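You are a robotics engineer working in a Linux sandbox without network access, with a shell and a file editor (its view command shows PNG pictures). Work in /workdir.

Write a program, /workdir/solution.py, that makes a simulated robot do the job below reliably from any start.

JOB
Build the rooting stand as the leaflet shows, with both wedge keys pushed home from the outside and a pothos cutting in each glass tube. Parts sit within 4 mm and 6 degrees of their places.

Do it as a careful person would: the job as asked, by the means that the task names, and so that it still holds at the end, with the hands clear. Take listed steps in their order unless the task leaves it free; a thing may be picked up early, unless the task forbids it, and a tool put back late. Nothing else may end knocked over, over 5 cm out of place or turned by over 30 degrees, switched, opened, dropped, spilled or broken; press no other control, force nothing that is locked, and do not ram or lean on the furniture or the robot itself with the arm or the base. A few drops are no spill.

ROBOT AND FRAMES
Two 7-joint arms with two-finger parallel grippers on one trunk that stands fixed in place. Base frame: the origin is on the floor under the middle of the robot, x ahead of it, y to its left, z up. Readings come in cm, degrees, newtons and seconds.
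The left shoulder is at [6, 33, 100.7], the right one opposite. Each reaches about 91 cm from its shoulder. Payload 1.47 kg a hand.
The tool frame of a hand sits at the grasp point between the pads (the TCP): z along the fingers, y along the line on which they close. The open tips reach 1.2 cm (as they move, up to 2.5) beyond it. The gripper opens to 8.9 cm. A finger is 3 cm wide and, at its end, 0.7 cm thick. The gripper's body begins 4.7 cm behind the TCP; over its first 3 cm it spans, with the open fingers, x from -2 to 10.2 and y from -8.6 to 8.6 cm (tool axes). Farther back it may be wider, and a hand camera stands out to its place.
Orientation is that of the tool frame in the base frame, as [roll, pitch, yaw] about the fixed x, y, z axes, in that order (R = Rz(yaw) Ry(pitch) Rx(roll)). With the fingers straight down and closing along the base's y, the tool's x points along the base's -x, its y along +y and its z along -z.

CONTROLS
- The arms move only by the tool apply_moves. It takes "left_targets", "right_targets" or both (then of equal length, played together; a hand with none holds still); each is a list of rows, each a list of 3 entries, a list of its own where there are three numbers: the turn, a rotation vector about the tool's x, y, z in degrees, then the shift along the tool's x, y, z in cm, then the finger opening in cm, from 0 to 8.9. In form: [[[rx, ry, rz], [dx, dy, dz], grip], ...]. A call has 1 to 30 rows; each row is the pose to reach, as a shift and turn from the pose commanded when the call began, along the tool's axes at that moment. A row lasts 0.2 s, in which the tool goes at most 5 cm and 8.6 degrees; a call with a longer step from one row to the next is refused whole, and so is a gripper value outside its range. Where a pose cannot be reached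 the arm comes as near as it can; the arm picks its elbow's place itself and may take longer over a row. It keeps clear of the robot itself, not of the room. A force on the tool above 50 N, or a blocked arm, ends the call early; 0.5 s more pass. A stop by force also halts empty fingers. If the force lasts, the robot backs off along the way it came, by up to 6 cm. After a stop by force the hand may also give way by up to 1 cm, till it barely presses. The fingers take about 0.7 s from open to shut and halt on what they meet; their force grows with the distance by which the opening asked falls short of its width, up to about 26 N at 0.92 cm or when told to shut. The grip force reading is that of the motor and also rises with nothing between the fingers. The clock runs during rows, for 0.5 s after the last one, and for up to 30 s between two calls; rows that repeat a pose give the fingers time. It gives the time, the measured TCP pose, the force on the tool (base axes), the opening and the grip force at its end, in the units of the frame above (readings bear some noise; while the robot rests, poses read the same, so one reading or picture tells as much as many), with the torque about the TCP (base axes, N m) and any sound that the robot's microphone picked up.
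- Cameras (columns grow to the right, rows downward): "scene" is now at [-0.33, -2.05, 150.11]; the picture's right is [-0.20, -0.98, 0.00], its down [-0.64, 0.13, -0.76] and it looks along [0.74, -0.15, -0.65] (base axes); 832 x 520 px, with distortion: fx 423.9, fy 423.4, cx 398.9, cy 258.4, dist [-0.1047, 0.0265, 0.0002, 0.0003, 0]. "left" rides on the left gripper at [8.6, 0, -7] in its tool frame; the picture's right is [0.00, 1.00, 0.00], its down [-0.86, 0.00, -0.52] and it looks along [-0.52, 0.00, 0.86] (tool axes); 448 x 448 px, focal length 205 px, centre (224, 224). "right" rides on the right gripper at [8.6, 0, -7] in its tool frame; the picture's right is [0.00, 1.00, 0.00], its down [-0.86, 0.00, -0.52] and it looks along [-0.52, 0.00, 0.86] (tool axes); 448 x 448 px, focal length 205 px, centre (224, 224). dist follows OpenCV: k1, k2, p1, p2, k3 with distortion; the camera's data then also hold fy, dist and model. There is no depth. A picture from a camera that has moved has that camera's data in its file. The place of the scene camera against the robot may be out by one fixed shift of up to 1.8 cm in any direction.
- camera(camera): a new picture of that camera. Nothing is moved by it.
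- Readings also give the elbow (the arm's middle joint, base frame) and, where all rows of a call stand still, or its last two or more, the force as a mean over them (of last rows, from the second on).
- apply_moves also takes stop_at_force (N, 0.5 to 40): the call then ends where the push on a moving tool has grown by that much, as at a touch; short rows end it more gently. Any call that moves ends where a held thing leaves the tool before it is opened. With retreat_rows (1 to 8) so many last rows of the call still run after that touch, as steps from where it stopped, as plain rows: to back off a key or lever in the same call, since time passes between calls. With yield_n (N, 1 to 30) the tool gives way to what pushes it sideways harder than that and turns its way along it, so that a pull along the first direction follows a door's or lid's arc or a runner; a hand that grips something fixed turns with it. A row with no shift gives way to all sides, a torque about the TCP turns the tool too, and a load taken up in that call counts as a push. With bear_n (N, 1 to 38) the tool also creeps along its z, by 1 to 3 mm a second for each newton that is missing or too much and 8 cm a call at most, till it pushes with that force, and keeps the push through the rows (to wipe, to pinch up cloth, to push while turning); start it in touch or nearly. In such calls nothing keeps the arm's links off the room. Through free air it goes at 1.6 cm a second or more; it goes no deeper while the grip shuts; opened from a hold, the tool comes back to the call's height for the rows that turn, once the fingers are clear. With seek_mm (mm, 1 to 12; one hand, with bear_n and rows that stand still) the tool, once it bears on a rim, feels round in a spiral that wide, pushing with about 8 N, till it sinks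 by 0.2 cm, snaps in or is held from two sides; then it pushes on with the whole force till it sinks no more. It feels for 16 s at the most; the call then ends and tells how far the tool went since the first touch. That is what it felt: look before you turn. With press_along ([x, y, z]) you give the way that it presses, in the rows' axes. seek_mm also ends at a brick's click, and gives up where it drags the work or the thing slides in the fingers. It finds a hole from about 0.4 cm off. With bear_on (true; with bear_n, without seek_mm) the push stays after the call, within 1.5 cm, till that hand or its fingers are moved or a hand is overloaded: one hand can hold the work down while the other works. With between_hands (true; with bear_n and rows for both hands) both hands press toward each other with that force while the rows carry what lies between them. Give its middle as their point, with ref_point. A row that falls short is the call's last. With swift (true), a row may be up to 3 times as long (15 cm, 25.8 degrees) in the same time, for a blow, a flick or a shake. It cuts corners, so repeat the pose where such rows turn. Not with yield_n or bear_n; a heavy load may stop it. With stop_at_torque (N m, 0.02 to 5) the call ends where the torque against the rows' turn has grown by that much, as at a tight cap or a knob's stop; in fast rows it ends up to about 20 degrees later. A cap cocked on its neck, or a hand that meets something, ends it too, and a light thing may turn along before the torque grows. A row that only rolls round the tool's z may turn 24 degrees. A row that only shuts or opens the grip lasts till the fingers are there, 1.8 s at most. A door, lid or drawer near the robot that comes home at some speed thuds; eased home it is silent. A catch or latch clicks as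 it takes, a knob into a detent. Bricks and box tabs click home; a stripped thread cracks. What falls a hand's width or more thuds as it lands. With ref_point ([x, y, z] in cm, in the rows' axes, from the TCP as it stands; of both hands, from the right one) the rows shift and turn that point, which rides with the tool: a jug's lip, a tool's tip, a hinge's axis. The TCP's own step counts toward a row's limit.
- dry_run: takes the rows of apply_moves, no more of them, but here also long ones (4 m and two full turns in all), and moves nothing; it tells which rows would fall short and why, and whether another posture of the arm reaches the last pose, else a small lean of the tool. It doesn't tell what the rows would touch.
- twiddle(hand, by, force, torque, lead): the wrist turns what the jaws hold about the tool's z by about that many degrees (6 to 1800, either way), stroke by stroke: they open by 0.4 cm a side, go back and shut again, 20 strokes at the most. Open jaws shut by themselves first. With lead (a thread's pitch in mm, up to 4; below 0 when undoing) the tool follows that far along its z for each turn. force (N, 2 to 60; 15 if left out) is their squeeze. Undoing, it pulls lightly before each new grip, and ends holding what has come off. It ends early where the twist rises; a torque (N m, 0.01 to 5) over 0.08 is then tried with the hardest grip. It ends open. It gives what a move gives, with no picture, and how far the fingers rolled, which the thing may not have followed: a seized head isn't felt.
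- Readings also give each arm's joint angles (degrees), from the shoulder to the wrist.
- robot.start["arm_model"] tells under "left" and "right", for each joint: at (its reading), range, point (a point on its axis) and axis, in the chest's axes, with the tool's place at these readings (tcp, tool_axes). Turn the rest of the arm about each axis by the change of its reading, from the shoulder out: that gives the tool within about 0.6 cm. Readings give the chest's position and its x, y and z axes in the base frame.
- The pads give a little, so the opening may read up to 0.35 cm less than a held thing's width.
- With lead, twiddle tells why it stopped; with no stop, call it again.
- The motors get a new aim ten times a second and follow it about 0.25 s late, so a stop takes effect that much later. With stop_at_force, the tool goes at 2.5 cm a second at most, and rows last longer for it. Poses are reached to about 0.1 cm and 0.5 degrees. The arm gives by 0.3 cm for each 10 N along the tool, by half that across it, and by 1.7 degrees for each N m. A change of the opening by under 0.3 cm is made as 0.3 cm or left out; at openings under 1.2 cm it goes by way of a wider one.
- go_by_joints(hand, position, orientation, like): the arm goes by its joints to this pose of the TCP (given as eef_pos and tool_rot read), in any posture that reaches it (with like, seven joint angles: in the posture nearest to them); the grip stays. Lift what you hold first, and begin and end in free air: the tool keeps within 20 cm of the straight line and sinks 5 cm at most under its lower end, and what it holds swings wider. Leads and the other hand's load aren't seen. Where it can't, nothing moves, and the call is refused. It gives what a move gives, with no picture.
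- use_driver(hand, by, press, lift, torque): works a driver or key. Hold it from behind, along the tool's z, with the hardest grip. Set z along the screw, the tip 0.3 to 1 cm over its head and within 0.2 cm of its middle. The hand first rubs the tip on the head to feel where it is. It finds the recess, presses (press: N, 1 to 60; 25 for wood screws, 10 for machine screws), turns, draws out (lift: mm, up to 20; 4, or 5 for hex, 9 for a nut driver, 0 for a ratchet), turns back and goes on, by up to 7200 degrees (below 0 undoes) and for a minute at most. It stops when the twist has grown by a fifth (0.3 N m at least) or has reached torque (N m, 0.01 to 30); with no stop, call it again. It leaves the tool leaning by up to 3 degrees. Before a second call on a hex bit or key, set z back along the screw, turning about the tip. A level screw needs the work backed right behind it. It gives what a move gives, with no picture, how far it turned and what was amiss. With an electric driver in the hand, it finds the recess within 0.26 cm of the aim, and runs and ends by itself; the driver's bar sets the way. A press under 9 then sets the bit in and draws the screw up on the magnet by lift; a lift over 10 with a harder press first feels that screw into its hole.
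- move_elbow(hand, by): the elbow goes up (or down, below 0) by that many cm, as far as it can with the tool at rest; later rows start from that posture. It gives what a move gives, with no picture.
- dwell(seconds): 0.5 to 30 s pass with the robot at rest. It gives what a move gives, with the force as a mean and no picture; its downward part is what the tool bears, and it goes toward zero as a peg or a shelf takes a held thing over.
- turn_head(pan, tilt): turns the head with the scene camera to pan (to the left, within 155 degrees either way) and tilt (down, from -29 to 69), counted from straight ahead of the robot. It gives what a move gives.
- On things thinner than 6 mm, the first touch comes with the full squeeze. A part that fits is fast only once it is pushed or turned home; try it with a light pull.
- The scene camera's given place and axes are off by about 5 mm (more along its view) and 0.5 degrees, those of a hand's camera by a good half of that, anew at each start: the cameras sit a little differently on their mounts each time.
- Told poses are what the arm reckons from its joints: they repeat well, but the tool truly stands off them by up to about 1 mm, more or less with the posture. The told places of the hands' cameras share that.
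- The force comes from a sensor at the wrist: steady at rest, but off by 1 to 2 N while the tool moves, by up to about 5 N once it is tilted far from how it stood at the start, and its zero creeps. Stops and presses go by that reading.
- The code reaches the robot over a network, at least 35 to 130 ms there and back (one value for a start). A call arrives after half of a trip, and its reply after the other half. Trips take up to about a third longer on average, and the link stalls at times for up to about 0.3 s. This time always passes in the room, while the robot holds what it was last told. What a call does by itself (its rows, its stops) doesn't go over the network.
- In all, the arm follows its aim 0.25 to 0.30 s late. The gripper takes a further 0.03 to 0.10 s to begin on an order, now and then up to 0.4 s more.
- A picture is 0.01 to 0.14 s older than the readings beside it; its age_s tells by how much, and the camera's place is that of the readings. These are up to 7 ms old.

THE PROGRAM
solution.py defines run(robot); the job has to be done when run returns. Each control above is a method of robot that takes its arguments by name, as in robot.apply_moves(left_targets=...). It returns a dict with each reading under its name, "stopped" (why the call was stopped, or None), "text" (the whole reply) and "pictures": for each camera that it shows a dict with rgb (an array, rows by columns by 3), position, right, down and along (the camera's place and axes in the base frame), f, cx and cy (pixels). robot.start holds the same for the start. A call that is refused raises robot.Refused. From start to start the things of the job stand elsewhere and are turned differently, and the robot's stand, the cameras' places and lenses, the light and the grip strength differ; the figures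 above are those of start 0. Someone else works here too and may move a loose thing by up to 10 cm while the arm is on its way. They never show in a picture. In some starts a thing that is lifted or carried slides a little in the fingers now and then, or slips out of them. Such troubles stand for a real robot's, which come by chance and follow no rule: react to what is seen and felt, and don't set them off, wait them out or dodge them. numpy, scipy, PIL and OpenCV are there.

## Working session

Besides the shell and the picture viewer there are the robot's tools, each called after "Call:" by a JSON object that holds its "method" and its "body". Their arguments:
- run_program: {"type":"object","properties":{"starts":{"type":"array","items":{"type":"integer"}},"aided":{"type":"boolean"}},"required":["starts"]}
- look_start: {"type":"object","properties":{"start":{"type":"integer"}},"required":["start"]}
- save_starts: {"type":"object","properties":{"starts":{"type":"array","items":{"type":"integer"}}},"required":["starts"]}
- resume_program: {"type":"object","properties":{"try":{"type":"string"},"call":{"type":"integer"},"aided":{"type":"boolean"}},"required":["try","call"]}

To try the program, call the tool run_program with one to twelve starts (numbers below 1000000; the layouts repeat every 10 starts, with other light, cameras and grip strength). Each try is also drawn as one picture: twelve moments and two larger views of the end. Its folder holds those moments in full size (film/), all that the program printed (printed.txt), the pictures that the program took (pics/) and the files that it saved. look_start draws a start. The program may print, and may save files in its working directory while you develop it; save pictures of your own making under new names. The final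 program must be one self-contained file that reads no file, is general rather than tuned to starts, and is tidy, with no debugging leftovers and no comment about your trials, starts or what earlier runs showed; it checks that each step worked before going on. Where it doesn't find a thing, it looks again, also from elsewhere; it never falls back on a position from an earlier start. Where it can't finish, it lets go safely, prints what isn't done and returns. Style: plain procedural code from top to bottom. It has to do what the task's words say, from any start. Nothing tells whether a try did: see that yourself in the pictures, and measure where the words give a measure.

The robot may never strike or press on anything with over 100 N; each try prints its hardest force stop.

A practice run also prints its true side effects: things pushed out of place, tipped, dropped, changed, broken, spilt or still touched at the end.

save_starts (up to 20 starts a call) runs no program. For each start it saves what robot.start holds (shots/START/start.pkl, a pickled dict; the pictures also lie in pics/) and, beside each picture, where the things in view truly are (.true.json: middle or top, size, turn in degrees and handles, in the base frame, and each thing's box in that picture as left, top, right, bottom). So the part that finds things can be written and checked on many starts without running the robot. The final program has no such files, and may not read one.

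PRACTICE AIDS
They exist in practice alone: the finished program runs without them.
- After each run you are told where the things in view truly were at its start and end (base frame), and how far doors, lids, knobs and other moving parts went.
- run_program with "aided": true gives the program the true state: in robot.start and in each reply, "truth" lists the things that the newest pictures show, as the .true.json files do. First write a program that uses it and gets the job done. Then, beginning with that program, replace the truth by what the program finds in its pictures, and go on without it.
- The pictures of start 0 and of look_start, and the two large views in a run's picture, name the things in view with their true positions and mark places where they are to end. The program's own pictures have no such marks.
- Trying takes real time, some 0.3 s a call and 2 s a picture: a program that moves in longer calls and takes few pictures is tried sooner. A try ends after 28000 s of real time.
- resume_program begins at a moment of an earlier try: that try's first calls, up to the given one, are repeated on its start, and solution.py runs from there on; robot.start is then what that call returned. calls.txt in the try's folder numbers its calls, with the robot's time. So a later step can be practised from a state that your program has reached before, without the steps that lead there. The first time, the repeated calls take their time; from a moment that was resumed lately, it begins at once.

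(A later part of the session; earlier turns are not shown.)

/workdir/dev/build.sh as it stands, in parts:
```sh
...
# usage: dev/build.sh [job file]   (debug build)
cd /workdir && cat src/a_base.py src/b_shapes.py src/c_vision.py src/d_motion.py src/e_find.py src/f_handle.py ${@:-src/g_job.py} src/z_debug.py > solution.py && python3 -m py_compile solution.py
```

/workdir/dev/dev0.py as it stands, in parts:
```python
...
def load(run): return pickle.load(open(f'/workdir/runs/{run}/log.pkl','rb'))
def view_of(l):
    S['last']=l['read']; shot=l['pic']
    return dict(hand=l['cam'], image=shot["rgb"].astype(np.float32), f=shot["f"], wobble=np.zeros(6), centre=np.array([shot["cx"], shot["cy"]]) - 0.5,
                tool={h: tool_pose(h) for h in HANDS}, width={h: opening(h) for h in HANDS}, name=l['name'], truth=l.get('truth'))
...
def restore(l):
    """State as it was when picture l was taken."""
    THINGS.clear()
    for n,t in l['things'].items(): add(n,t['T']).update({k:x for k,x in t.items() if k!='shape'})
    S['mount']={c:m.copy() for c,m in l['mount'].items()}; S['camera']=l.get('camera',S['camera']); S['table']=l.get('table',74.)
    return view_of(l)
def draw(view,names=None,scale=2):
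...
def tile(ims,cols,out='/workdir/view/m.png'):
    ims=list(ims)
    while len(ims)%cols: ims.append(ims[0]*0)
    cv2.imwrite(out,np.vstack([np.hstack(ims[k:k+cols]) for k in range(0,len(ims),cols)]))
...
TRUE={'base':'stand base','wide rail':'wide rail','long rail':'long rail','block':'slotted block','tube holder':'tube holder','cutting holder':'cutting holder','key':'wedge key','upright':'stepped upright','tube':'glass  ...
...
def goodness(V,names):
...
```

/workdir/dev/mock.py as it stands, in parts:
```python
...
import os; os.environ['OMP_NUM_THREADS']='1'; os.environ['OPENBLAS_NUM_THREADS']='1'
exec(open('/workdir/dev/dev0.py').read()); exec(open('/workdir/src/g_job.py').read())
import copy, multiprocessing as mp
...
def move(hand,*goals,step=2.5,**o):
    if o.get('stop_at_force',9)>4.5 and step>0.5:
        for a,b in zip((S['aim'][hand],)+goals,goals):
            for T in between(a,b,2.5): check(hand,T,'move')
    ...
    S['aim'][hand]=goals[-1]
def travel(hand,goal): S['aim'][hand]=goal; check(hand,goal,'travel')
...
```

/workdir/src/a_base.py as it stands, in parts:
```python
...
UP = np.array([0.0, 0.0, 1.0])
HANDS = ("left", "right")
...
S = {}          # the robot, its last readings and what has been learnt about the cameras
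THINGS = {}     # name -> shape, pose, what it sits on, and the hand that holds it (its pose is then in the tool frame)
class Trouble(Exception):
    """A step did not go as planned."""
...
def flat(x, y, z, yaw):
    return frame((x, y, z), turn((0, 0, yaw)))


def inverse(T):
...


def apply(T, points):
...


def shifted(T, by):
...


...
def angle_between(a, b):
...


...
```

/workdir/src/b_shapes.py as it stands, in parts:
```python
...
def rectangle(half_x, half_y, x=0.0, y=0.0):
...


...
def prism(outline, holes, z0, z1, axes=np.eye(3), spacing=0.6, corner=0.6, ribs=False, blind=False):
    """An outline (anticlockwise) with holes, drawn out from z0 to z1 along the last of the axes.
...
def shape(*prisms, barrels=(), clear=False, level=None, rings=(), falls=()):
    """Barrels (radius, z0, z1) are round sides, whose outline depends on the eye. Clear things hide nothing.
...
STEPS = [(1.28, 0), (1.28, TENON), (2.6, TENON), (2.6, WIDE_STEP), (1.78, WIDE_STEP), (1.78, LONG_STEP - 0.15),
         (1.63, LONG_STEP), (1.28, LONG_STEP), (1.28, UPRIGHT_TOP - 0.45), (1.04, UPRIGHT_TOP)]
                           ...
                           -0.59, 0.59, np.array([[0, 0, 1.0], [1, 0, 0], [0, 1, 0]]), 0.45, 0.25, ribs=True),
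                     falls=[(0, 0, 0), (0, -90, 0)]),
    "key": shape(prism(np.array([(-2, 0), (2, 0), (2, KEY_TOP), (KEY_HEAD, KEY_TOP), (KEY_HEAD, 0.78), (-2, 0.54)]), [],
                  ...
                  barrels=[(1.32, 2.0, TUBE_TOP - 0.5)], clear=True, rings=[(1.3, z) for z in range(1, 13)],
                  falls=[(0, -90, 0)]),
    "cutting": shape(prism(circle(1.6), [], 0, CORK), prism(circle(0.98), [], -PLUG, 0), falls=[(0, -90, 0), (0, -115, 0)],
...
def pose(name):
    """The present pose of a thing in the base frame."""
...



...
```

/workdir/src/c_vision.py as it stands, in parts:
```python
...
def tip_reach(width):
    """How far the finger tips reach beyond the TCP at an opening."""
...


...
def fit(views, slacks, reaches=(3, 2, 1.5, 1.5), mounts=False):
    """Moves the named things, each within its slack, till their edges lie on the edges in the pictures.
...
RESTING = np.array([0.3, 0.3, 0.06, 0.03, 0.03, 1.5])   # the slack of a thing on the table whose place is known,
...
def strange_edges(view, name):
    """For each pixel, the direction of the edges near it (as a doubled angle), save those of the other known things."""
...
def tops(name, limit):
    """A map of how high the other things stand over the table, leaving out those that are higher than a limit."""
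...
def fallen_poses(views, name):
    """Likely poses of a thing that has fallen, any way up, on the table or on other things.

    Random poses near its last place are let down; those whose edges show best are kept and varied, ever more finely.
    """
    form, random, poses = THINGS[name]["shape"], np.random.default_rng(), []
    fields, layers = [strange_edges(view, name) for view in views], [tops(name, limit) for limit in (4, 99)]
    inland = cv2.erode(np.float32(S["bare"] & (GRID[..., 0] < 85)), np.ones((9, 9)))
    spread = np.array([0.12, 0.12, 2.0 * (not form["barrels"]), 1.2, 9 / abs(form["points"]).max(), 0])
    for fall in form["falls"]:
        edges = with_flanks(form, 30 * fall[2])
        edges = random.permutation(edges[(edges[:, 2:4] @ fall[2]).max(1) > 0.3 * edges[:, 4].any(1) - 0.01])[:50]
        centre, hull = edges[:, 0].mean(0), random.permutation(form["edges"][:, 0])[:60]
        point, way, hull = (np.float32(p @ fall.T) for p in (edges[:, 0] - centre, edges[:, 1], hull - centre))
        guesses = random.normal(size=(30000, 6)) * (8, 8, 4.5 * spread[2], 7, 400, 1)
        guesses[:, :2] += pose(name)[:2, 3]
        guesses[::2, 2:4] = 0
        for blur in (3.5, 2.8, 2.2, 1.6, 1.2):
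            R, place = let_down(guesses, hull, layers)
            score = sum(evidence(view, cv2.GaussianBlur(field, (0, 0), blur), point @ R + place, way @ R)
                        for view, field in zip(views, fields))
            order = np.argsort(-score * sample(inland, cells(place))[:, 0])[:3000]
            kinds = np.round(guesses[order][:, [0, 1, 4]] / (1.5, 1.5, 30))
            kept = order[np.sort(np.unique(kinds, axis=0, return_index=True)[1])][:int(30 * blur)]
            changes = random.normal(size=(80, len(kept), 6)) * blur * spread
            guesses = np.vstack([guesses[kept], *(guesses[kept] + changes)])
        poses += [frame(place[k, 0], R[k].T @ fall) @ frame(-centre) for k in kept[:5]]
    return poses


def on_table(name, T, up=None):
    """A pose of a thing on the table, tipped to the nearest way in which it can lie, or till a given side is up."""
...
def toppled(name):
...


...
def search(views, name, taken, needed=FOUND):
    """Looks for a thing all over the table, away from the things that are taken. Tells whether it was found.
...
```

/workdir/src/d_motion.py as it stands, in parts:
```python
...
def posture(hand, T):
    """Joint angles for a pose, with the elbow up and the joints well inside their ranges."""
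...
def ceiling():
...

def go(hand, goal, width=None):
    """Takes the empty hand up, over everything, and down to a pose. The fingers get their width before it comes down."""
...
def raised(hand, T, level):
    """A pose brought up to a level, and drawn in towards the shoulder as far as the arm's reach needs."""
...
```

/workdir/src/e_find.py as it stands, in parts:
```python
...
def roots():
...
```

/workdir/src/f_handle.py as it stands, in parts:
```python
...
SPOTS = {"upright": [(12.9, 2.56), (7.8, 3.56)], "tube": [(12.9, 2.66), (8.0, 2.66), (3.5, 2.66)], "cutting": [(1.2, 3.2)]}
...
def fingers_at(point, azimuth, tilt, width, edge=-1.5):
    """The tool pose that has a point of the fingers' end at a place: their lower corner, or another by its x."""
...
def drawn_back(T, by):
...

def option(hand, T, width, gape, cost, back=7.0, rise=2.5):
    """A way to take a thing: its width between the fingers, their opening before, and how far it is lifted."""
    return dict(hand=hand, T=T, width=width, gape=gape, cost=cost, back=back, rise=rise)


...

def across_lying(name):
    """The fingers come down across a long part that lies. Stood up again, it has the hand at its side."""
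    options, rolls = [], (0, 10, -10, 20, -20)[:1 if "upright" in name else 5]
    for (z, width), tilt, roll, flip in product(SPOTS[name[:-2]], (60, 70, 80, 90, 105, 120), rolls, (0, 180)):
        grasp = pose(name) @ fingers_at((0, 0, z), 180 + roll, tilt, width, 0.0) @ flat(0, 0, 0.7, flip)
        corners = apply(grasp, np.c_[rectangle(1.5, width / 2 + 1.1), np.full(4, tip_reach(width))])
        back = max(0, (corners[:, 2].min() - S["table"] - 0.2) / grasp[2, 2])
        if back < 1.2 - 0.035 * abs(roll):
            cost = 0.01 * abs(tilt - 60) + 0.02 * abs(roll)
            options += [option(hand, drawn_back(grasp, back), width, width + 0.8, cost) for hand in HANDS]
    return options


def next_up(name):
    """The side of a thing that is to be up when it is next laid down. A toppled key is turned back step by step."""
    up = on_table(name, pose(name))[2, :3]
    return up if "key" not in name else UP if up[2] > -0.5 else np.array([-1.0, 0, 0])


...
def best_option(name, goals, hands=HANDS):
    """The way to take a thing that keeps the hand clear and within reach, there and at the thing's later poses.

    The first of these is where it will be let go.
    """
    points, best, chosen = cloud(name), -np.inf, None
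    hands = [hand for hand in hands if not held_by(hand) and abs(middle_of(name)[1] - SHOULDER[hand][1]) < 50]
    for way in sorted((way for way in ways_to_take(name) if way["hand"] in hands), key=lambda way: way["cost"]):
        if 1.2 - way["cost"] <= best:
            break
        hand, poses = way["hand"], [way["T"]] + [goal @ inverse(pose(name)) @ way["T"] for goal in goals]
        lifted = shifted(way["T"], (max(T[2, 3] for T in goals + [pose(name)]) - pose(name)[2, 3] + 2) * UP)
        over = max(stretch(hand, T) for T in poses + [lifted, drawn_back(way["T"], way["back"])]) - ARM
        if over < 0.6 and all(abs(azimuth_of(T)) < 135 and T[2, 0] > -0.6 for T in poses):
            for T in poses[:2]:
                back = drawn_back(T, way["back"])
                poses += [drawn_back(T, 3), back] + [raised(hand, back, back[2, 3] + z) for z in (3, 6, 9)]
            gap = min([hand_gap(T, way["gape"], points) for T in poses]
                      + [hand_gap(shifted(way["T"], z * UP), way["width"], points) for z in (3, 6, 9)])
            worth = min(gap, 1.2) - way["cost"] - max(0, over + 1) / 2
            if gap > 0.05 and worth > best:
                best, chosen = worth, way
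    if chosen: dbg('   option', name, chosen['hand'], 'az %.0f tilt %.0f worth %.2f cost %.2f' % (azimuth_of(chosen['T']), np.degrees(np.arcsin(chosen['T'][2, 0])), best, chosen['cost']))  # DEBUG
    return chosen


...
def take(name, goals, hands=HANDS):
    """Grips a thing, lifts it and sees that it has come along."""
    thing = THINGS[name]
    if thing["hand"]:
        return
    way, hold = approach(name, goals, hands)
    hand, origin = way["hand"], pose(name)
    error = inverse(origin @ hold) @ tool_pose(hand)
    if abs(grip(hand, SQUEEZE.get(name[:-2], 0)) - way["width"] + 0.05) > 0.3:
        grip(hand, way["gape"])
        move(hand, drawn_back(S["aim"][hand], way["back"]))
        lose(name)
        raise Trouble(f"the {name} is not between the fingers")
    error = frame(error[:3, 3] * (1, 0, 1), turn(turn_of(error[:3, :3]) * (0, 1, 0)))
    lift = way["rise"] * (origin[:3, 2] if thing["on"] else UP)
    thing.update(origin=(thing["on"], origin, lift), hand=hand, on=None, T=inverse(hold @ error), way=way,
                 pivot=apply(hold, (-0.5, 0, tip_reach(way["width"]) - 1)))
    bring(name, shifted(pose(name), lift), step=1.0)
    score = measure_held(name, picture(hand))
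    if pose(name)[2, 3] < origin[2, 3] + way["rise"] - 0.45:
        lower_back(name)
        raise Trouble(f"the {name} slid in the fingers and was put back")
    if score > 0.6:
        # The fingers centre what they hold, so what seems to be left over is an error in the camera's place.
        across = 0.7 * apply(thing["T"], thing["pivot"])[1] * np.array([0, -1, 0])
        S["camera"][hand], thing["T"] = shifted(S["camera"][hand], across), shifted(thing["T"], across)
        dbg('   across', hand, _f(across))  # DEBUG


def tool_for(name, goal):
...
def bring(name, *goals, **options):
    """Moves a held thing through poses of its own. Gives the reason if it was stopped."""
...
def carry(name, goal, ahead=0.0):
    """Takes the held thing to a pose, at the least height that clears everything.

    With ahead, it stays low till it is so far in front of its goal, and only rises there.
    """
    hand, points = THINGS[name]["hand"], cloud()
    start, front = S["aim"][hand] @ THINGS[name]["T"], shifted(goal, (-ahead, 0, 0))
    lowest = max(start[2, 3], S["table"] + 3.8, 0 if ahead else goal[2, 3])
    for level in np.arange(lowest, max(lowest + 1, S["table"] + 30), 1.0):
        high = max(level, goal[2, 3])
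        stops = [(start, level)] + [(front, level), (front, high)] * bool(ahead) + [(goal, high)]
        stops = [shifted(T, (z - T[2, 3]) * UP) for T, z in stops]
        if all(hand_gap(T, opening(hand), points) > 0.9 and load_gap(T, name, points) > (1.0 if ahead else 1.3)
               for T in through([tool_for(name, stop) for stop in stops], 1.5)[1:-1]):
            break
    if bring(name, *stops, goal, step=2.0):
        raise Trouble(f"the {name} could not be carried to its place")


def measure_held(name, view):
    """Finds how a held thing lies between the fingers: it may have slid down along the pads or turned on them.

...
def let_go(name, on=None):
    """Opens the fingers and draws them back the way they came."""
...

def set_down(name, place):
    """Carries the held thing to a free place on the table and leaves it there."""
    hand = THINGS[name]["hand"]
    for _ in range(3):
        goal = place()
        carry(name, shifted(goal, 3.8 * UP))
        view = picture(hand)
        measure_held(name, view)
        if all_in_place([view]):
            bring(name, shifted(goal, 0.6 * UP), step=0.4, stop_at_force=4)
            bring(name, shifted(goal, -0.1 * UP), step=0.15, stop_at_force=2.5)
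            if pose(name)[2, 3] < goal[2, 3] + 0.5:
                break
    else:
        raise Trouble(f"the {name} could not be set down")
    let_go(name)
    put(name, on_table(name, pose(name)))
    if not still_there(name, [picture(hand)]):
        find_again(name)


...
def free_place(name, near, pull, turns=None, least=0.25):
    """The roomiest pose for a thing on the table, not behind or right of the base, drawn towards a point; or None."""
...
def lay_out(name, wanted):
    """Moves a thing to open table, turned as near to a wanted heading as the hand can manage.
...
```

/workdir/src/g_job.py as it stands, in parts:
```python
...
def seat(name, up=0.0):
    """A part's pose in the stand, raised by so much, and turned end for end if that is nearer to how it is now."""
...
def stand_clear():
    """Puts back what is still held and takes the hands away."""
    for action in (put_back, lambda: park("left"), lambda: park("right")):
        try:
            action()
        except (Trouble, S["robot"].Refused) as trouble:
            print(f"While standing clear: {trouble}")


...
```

View /workdir/view/m.png

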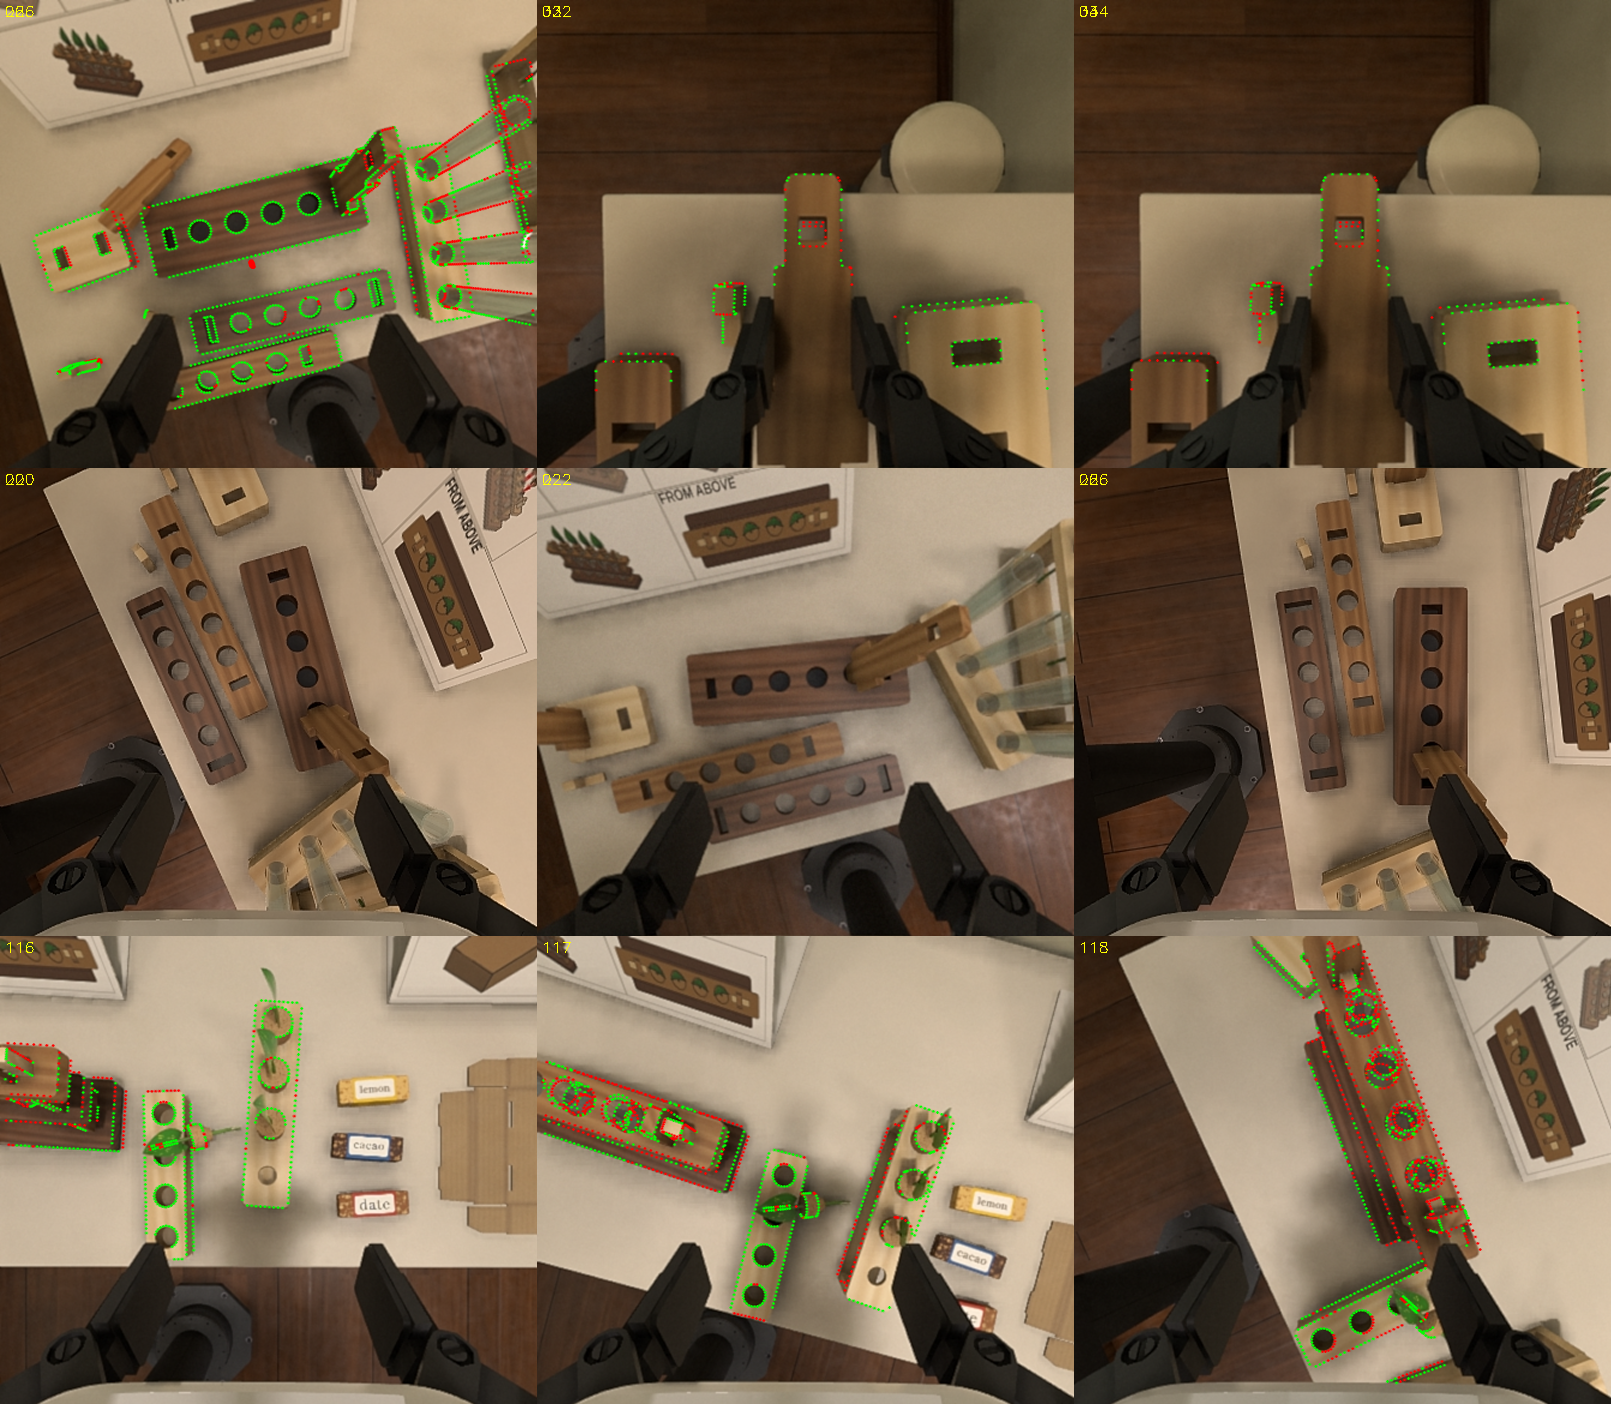

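```bash
cd /workdir && python3 - <<'E'
p='src/f_handle.py'; s=open(p).read()
a=s.index('def across_lying'); b=s.index('def next_up')
s=s[:a]+'''def over_table(T, width):
    """How far a hand that points down has to be drawn back for its finger tips to clear the table."""
    corners = apply(T, np.c_[rectangle(1.5, width / 2 + 1.1), np.full(4, tip_reach(width))])
    return max(0, (S["table"] + 0.2 - corners[:, 2].min()) / max(-T[2, 2], 0.1))


def across_lying(name):
    """The fingers come down across a long part that lies. Stood up again, it has the hand at its side."""
    options, level = [], on_table(name, pose(name))
    spins = [0] if "upright" in name else range(-50, 51, 10)
    for (z, width), tilt, spin, flip in product(SPOTS[name[:-2]], (60, 70, 80, 90, 105, 120), spins, (0, 180)):
        hold = fingers_at((0, 0, z), 180, tilt, width, 0.0) @ flat(0, 0, 0.7, flip)
        grasp = pose(name) @ flat(0, 0, 0, spin) @ hold
        back, cost = max(over_table(grasp, width), over_table(level @ hold, width)), 0.01 * (tilt - 60 + abs(spin))
        if back < (1.2 if "upright" in name else 0.55):
            options += [option(hand, drawn_back(grasp, back), width, width + 0.8, cost, spin=spin) for hand in HANDS]
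    return options


'''+s[b:]
s=s.replace('''def option(hand, T, width, gape, cost, back=7.0, rise=2.5):
    """A way to take a thing: its width between the fingers, their opening before, and how far it is lifted."""
    return dict(hand=hand, T=T, width=width, gape=gape, cost=cost, back=back, rise=rise)''','''def option(hand, T, width, gape, cost, back=7.0, rise=2.5, spin=0):
    """A way to take a thing: its width between the fingers, their opening before, and how far it is lifted.

    A round thing that is taken from one side counts as spun about its axis by so much from then on.
    """
    return dict(hand=hand, T=T, width=width, gape=gape, cost=cost, back=back, rise=rise, spin=flat(0, 0, 0, spin))''')
s=s.replace('''        hand, poses = way["hand"], [way["T"]] + [goal @ inverse(pose(name)) @ way["T"] for goal in goals]
''','''        hand, hold = way["hand"], inverse(pose(name) @ way["spin"]) @ way["T"]
        poses = [way["T"]] + [goal @ hold for goal in goals]
''')
s=s.replace('''    hand, origin = way["hand"], pose(name)
    error =''','''    hand, origin, hold = way["hand"], pose(name) @ way["spin"], inverse(way["spin"]) @ hold
    error =''')
s=s.replace('''(origin[:3, 2] if thing["on"] else UP)''','''(UP if toppled(name) else origin[:3, 2])''')
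s=s.replace('''pose(name)[2, 3] < origin[2, 3] + way["rise"] - 0.45''','''pose(name)[2, 3] < origin[2, 3] + lift[2] - 0.45''')
s=s.replace('''    if bring(name, *stops, goal, step=2.0):
        raise Trouble(f"the {name} could not be carried to its place")
''','''    if bring(name, *stops, goal, step=2.0):
        move(hand, raised(hand, S["aim"][hand], ceiling() + 22))
        travel(hand, raised(hand, tool_for(name, goal), ceiling() + 22))
        if bring(name, goal, step=2.0):
            raise Trouble(f"the {name} could not be carried to its place")
''')
s=s.replace('''    With ahead, it stays low till it is so far in front of its goal, and only rises there.
''','''    With ahead, it stays low till it is so far in front of its goal, and only rises there. If the arm is stopped on
    the way, it goes high over everything instead, in a new posture.
''')
s=s.replace('''def set_down(name, place):''','''def give_up():
    """Lowers whatever the hands still hold till it rests on something, and lets go."""
    for name in filter(None, map(held_by, HANDS)):
        height = apply(pose(name), THINGS[name]["shape"]["points"])[:, 2].min() - S["table"]
        bring(name, shifted(pose(name), -height * UP), step=0.4, stop_at_force=2.5)
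        let_go(name)


def set_down(name, place):''')
open(p,'w').write(s)

p='src/g_job.py'; s=open(p).read()
s=s.replace('for action in (put_back, lambda','for action in (put_back, give_up, lambda')
open(p,'w').write(s)

p='src/c_vision.py'; s=open(p).read()
s=s.replace('''    fields, layers = [strange_edges(view, name) for view in views], [tops(name, limit) for limit in (4, 99)]
''','''    fields, low, high = [strange_edges(view, name) for view in views], tops(name, 4), tops(name, 99)
''')
s=s.replace('''        guesses = random.normal(size=(30000, 6)) * (8, 8, 4.5 * spread[2], 7, 400, 1)
''','''        stands = np.ptp(hull[:, 2]) > 8     # a tall thing may lean, with its foot in a hole
        layers, lean = ([low, np.minimum(low, 0.6)], 16) if stands else ([low, high], 8)
        guesses = random.normal(size=(30000, 6)) * (8, 8, lean * spread[2] / 2, lean, 400, 1)
''')
s=s.replace("        guesses[::2, 2:4] = 0\n","        guesses[::3, 2:4] = 0\n")
s=s.replace("spread = np.array([0.12, 0.12, 2.0 * (not form[\"barrels\"]), 1.2, 9 / abs(form[\"points\"]).max(), 0])","spread = np.array([0.12, 0.12, 2.0 * (not form[\"barrels\"]), 1.2, 9 / abs(form[\"points\"]).max(), 0])")
open(p,'w').write(s)
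p='src/b_shapes.py'; s=open(p).read()
s=s.replace('''                  falls=[(0, -90, 0)]),''','''                  falls=[(0, 0, 0), (0, -90, 0)]),''')
open(p,'w').write(s)
E
cat > dev/t8.py <<'E'
exec(open('/workdir/dev/dev0.py').read())
L=load('020_start90'); name='upright 2'
def form(z,h,w): return shape(prism(np.array(STEPS + [(-y, z) for y, z in STEPS[::-1]]), [rectangle(w, h, 0, z)],-0.59, 0.59, np.array([[0, 0, 1.0], [1, 0, 0], [0, 1, 0]]), 0.45, 0.25, ribs=True))
def score(x):
    out=[]
    for k in (28,32,34):
        v=restore(L[k+1]); v=view_of(L[k]); THINGS[name]['shape']=form(*x); fit([v],{name:RESTING*.5}); out.append(goodness([v],[name]))
    return np.mean(out)
x=np.array([12.15,.55,.66])
for i in (0,1,2,0,1):
    c=[(score(x+np.eye(3)[i]*.05*d),d) for d in range(-4,8)]; x=x+np.eye(3)[i]*.05*max(c)[1]; print(x,np.array(c)[:,0])
E
python3 dev/t8.py
cat > dev/lost.py <<'E'
# lost.py run pic name : search again from the three (or n) pictures from pic on, with the logged state; then the best option
exec(open('/workdir/dev/dev0.py').read()); exec(open('/workdir/src/g_job.py').read())
def dbg(*a): print(*a)
def _f(a,n=2): return np.round(a,n)
L=load(sys.argv[1]); k=int(sys.argv[2]); name=sys.argv[3]; n=int(sys.argv[4]) if len(sys.argv)>4 else 3
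V=[view_of(l) for l in L[k:k+n]]; restore(L[k]); S['bare']=L[k]['state']['bare']
t0=time.process_time(); print(search(V,name,[x for x in roots() if x!=name]),S['trials'][:5],time.process_time()-t0); t=THINGS[name]; f=t['shape']
c=apply(t['T'],(f['low']+f['high'])/2); print(c,'tilt',angle_between(t['T'][:3,2],UP),[(x['centre'],x['tilt']) for x in V[0]['truth']+V[-1]['truth'] if x['name']==TRUE[name.rstrip(' 1234')] and np.linalg.norm(c-x['centre'])<5])
if 'seat' in t: print('direct',best_option(name,[seat(name),seat(name,3)]) is not None)
def shift_aside(name,near,pull,turns): print('lay out', free_place(name,near,pull,turns).round(1))
try: lay_out(name,90)
except Trouble as e: print(e)
tile([draw(v,[name],1.2) for v in V],3)
E
python3 dev/lost.py 020_start92 18 "upright 1"; python3 dev/lost.py 020_start92 18 "upright 1" 6;  python3 dev/lost.py 020_start93 107 "cutting 1" 3
```

```text
[12.45  0.55  0.66] [0.65 0.63 0.64 0.64 0.64 0.67 0.68 0.65 0.66 0.78 0.8  0.68]
[12.45  0.55  0.66] [0.7  0.66 0.67 0.75 0.8  0.69 0.66 0.65 0.68 0.65 0.65 0.65]
[12.45  0.55  0.66] [0.73 0.73 0.74 0.77 0.8  0.74 0.77 0.75 0.71 0.71 0.68 0.67]
[12.45  0.55  0.66] [0.68 0.65 0.66 0.78 0.8  0.68 0.66 0.66 0.7  0.66 0.66 0.67]
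[12.45  0.55  0.66] [0.7  0.66 0.67 0.75 0.8  0.69 0.66 0.65 0.68 0.65 0.65 0.65]
False [(0.31, None, [71.0, 9.1, 77.4]), (0.31, 'base', [68.5, -6.2, 74.9]), (0.29, None, [70.9, 9.6, 76.9]), (0.27, None, [70.5, 4.8, 77.4]), (0.25, None, [71.1, 9.9, 76.7])] 2.8158483199999997
[ 68.77  -5.69 -92.56] tilt 0.00011459665254114654 []
direct False
the upright 1 cannot be reached
False [(0.3, 'base', [68.5, -6.2, 74.8]), (0.3, None, [72.2, 9.1, 74.6]), (0.28, None, [66.9, -1.8, 78.9]), (0.28, None, [70.7, 9.0, 76.8]), (0.27, None, [68.0, -2.1, 78.3])] 5.977351594
[ 68.77  -5.69 -92.56] tilt 0.00011459665254114654 []
direct False
the upright 1 cannot be reached
False [(0.24, None, [67.0, -4.5, 76.1]), (0.21, 'base', [70.3, 11.5, 88.3]), (0.2, None, [66.6, -6.7, 76.2]), (0.2, None, [66.7, -5.6, 78.6]), (0.2, None, [66.6, -5.6, 78.8])] 2.633372017
[ 66.01 -20.74  76.43] tilt 110.30403976560038 [([65.8, -20.4, 76.8], 67), ([65.8, -20.4, 76.8], 67)]
direct False
   option cutting 1 right az 94 tilt 9 worth -0.29 cost 0.85
lay out [[ 0.   1.  -0.  56. ]
 [ 0.4  0.   0.9  4.5]
 [ 0.9 -0.  -0.4 76.1]
 [ 0.   0.   0.   1. ]]
```

```bash
cd /workdir && ls && wc -l src/*.py && cat dev/build.sh && cat src/a_base.py src/b_shapes.py
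```

```text
__pycache__
dev
pics
runs
shots
solution.py
src
src_v1
src_v2
src_v3
start0
view
   90 src/a_base.py
  134 src/b_shapes.py
  436 src/c_vision.py
  181 src/d_motion.py
  171 src/e_find.py
  410 src/f_handle.py
  280 src/g_job.py
   71 src/z_debug.py
 1773 total
#!/bin/sh
# usage: dev/build.sh [job file]   (debug build)
cd /workdir && cat src/a_base.py src/b_shapes.py src/c_vision.py src/d_motion.py src/e_find.py src/f_handle.py ${@:-src/g_job.py} src/z_debug.py > solution.py && python3 -m py_compile solution.py
"""Builds the rooting stand: uprights, two rails, wedge keys, glass tubes and cuttings.

Lengths are in cm and angles in degrees. Poses are 4 x 4 matrices in the base frame.
"""
from itertools import product

import cv2
import numpy as np
from scipy.optimize import least_squares
from scipy.spatial import ConvexHull
from scipy.spatial.transform import Rotation

UP = np.array([0.0, 0.0, 1.0])
HANDS = ("left", "right")
FULL_OPEN = 8.9

S = {}          # the robot, its last readings and what has been learnt about the cameras
THINGS = {}     # name -> shape, pose, what it sits on, and the hand that holds it (its pose is then in the tool frame)


class Trouble(Exception):
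    """A step did not go as planned."""


# ---------------------------------------------------------------- poses

def turn(vector):
    return cv2.Rodrigues(np.radians(np.asarray(vector, float)))[0]


def turn_of(R):
    return Rotation.from_matrix(R).as_rotvec(degrees=True)


def frame(p=(0, 0, 0), R=None):
    T = np.eye(4)
    T[:3, 3] = p
    if R is not None:
        T[:3, :3] = R
    return T


def flat(x, y, z, yaw):
    return frame((x, y, z), turn((0, 0, yaw)))


def inverse(T):
    return frame(-T[:3, :3].T @ T[:3, 3], T[:3, :3].T)


def apply(T, points):
    return np.asarray(points, float) @ T[:3, :3].T + T[:3, 3]


def shifted(T, by):
    return frame(T[:3, 3] + by, T[:3, :3])


def nudged(T, step, about=(0, 0, 0)):
    """T after a shift and a turn (six numbers) in its own axes, round a point of its own."""
    R, about = turn(step[3:]), np.asarray(about, float)
    return T @ frame(step[:3] + about - R @ about, R)


def unit(v):
    v = np.asarray(v, float)
    return v / (np.linalg.norm(v, axis=-1, keepdims=True) + 1e-12)


def wrap(angle, period=360.0):
    return (angle + period / 2) % period - period / 2


def heading(v):
    return float(np.degrees(np.arctan2(v[1], v[0])))


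def along(T, towards):
    """The heading of a thing's length, taken the way that is nearer to a heading."""
    return towards + wrap(heading(T[:3, 0]) - towards, 180)


def angle_between(a, b):
    return float(np.degrees(np.arccos(np.clip(unit(a) @ unit(b), -1, 1))))


def tool_axes(azimuth, tilt):
    """Fingers down, then swung out towards the azimuth by the tilt, with the camera on the upper side."""
    return turn((0, 0, azimuth)) @ turn((0, -tilt, 0)) @ np.diag([1.0, -1.0, -1.0])


# ---------------------------------------------------------------- shapes
# Every shape is a set of prisms. Points along their edges are what is matched to the pictures.

CELL = 0.04


def rectangle(half_x, half_y, x=0.0, y=0.0):
    return np.array([(-half_x, -half_y), (half_x, -half_y), (half_x, half_y), (-half_x, half_y)]) + (x, y)


def circle(radius, x=0.0):
    a = np.linspace(0, 2 * np.pi, 24, endpoint=False)
    return radius * np.c_[np.cos(a), np.sin(a)] + (x, 0)


def ring_samples(ring, spacing, corner):
    """Points on a closed line with its direction there; lines of many corners are circles."""
    after, before = np.roll(ring, -1, 0), np.roll(ring, 1, 0)
    if len(ring) >= 24:
        return ring, unit(after - before)
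    points, ways = [], []
    for a, b in zip(ring, after):
        length = np.linalg.norm(b - a)
        margin = min(corner, 0.35 * length) / length
        count = max(2, round(length / spacing))
        points += [a + (b - a) * t for t in np.linspace(margin, 1 - margin, count)]
        ways += [unit(b - a)] * count
    return np.array(points), np.array(ways)


def prism(outline, holes, z0, z1, axes=np.eye(3), spacing=0.6, corner=0.6, ribs=False, blind=False):
    """An outline (anticlockwise) with holes, drawn out from z0 to z1 along the last of the axes.

    An edge point holds its place, its direction, the normals of its two faces and the way to its twin
    on the other side of the prism.
    """
    rows = []
    for ring, inner in [(outline, False)] + [(h[::-1], True) for h in holes]:
        points, ways = ring_samples(ring, spacing * (0.7 if inner else 1), 0.22 if inner else corner)
        for z, face in ((z1, UP), (z0, -UP))[:1 if inner and blind else 2]:
            twin = face * (z0 - z1) * (not (inner and blind))
            rows += [np.r_[p, z, w, 0, face, w[1], -w[0], 0, twin] for p, w in zip(points, ways)]
        for a, b, c in zip(np.roll(ring, 1, 0), ring, np.roll(ring, -1, 0)):
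            u, v = unit(b - a), unit(c - b)
            if ribs and u[0] * v[1] - u[1] * v[0] > 0.5:
                rows += [np.r_[b, z, UP, u[1], -u[0], 0, v[1], -v[0], 0, 0, 0, 0] for z in np.linspace(z0, z1, 7)[1:-1]]
    low, high = np.min(outline, 0), np.max(outline, 0)
    mask = np.zeros(np.ceil((high - low) / CELL).astype(int)[::-1] + 1, np.uint8)
    for ring, value in [(outline, 1)] + [(h, 0) for h in holes]:
        cv2.fillPoly(mask, [np.round((ring - low) / CELL).astype(np.int32)], value)
    return dict(edges=np.array(rows).reshape(-1, 5, 3) @ axes.T, axes=axes, mask=mask,
                low=np.r_[low, z0], high=np.r_[high, z1])


def shape(*prisms, barrels=(), clear=False, level=None, rings=(), falls=()):
    """Barrels (radius, z0, z1) are round sides, whose outline depends on the eye. Clear things hide nothing.

    Rings (radius, z) mark room that the thing takes up beyond its prisms. Falls are the turns after which it can lie.
    """
    edges = np.vstack([p["edges"] for p in prisms])
    points = np.vstack([edges[:, 0]] + [np.c_[circle(r)[::2], np.full(12, z)] for r, z in rings])
    return dict(prisms=() if clear else prisms, edges=edges, points=points, low=points.min(0), high=points.max(0),
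                barrels=barrels, level=level or points[:, 2].max(), falls=[turn(fall) for fall in falls])


def board(length, width, thickness, slot, blind=False):
    holes = [circle(1.42, x) for x in HOLES] + [rectangle(0.65, slot / 2, x) for x in (-SLOT, SLOT)]
    return shape(prism(rectangle(length / 2, width / 2), holes, 0, thickness, blind=blind), falls=[(0, 0, 0)][blind:])


HOLES = np.array([-7.2, -2.4, 2.4, 7.2])        # along the base and the rails
SLOT, WEB = 11.2, 1.95                          # the slots' place, and the wood between two holes
RACK_HOLES = np.array([-8.1, -2.7, 2.7, 8.1])   # along the two holders
BASE_TOP, RAIL = 2.4, 1.27
TENON, WIDE_STEP, LONG_STEP, UPRIGHT_TOP = 1.5, 5.0, 10.7, 14.88
KEY_HEAD, KEY_TOP = 0.42, 2.4                   # where the head begins along the key, and its height
TUBE_TOP = 13.5
CORK, PLUG, STEM = 1.62, 1.2, 5.6               # the cork's cap above its seat, its plug and the stem below

STEPS = [(1.28, 0), (1.28, TENON), (2.6, TENON), (2.6, WIDE_STEP), (1.78, WIDE_STEP), (1.78, LONG_STEP - 0.15),
         (1.63, LONG_STEP), (1.28, LONG_STEP), (1.28, UPRIGHT_TOP - 0.45), (1.04, UPRIGHT_TOP)]
SHAPES = {
    "base": board(28.0, 9.2, BASE_TOP, 2.7, blind=True),
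    "wide rail": board(27.0, 5.6, RAIL, 3.7),
    "long rail": board(31.2, 4.6, RAIL, 2.7),
    "upright": shape(prism(np.array(STEPS + [(-y, z) for y, z in STEPS[::-1]]), [rectangle(0.66, 0.55, 0, 12.15)],
                           -0.59, 0.59, np.array([[0, 0, 1.0], [1, 0, 0], [0, 1, 0]]), 0.45, 0.25, ribs=True),
                     falls=[(0, 0, 0), (0, -90, 0)]),
    "key": shape(prism(np.array([(-2, 0), (2, 0), (2, KEY_TOP), (KEY_HEAD, KEY_TOP), (KEY_HEAD, 0.78), (-2, 0.54)]), [],
                       -0.58, 0.58, np.array([[1.0, 0, 0], [0, 0, -1], [0, 1, 0]]), 0.25, 0.2, ribs=True), level=0.5,
                 falls=[(0, 0, 0), (90, 0, 0), (-90, 0, 0), (0, 90, 0), (0, 180, 0), (0, 143, 0)]),
    "block": shape(prism(rectangle(5.5, 4.0), [rectangle(0.73, 1.43, x) for x in (-2.8, 2.8)], 0, 1.8, blind=True)),
    "tube holder": shape(prism(rectangle(11.0, 2.6), [circle(1.48, x) for x in RACK_HOLES], 0, 3.0, blind=True)),
    "cutting holder": shape(prism(rectangle(11.6, 2.6), [], 6.6, 7.4), prism(rectangle(11.6, 2.6), [], 0, 0.8)),
    "tube": shape(prism(circle(1.345), [circle(1.03)], TUBE_TOP - 0.05, TUBE_TOP, blind=True), prism(circle(1.06), [], 0, 0.2),
                  barrels=[(1.32, 2.0, TUBE_TOP - 0.5)], clear=True, rings=[(1.3, z) for z in range(1, 13)],
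                  falls=[(0, 0, 0), (0, -90, 0)]),
    "cutting": shape(prism(circle(1.6), [], 0, CORK), prism(circle(0.98), [], -PLUG, 0), falls=[(0, -90, 0), (0, -115, 0)],
                     barrels=[(1.6, 0.3, CORK - 0.3), (0.19, -STEM + 0.5, -PLUG - 0.3)],
                     rings=[(0.4, -STEM), (1.0, -PLUG), (1.0, 3), (1.8, 4), (1.8, 5), (1.7, 6), (1.5, 7.6)]),
}


def add(name, T, on=None):
    """Enters a thing; its name is that of its shape, with a number behind it where there are several."""
    THINGS[name] = dict(name=name, shape=SHAPES[name.rstrip(" 1234")], T=T, on=on, hand=None,
                        match=0.0, count=0, pivot=(0, 0, 0), lost=False, alarms=0, slots=[])
    return THINGS[name]


def family(name):
    """A thing and all that sits on it."""
    return [THINGS[name]] + [t for child in THINGS.values() if child["on"] == name for t in family(child["name"])]


def put(name, T):
    """Gives a thing a new pose and carries along what sits on it."""
    change = T @ np.linalg.inv(THINGS[name]["T"])
    for thing in family(name):
        thing["T"] = change @ thing["T"]


def pose(name):
    """The present pose of a thing in the base frame."""
    thing = THINGS[name]
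    return tool_pose(thing["hand"]) @ thing["T"] if thing["hand"] else thing["T"]



def lose(name):
    """Forgets where a thing is, but for the spot near which it has to be."""
    T = flat(*pose(name)[:2, 3], -100, heading(pose(name)[:3, 0]))
    THINGS[name].update(T=T, hand=None, on=None, pivot=(0, 0, 0), lost=True)
```

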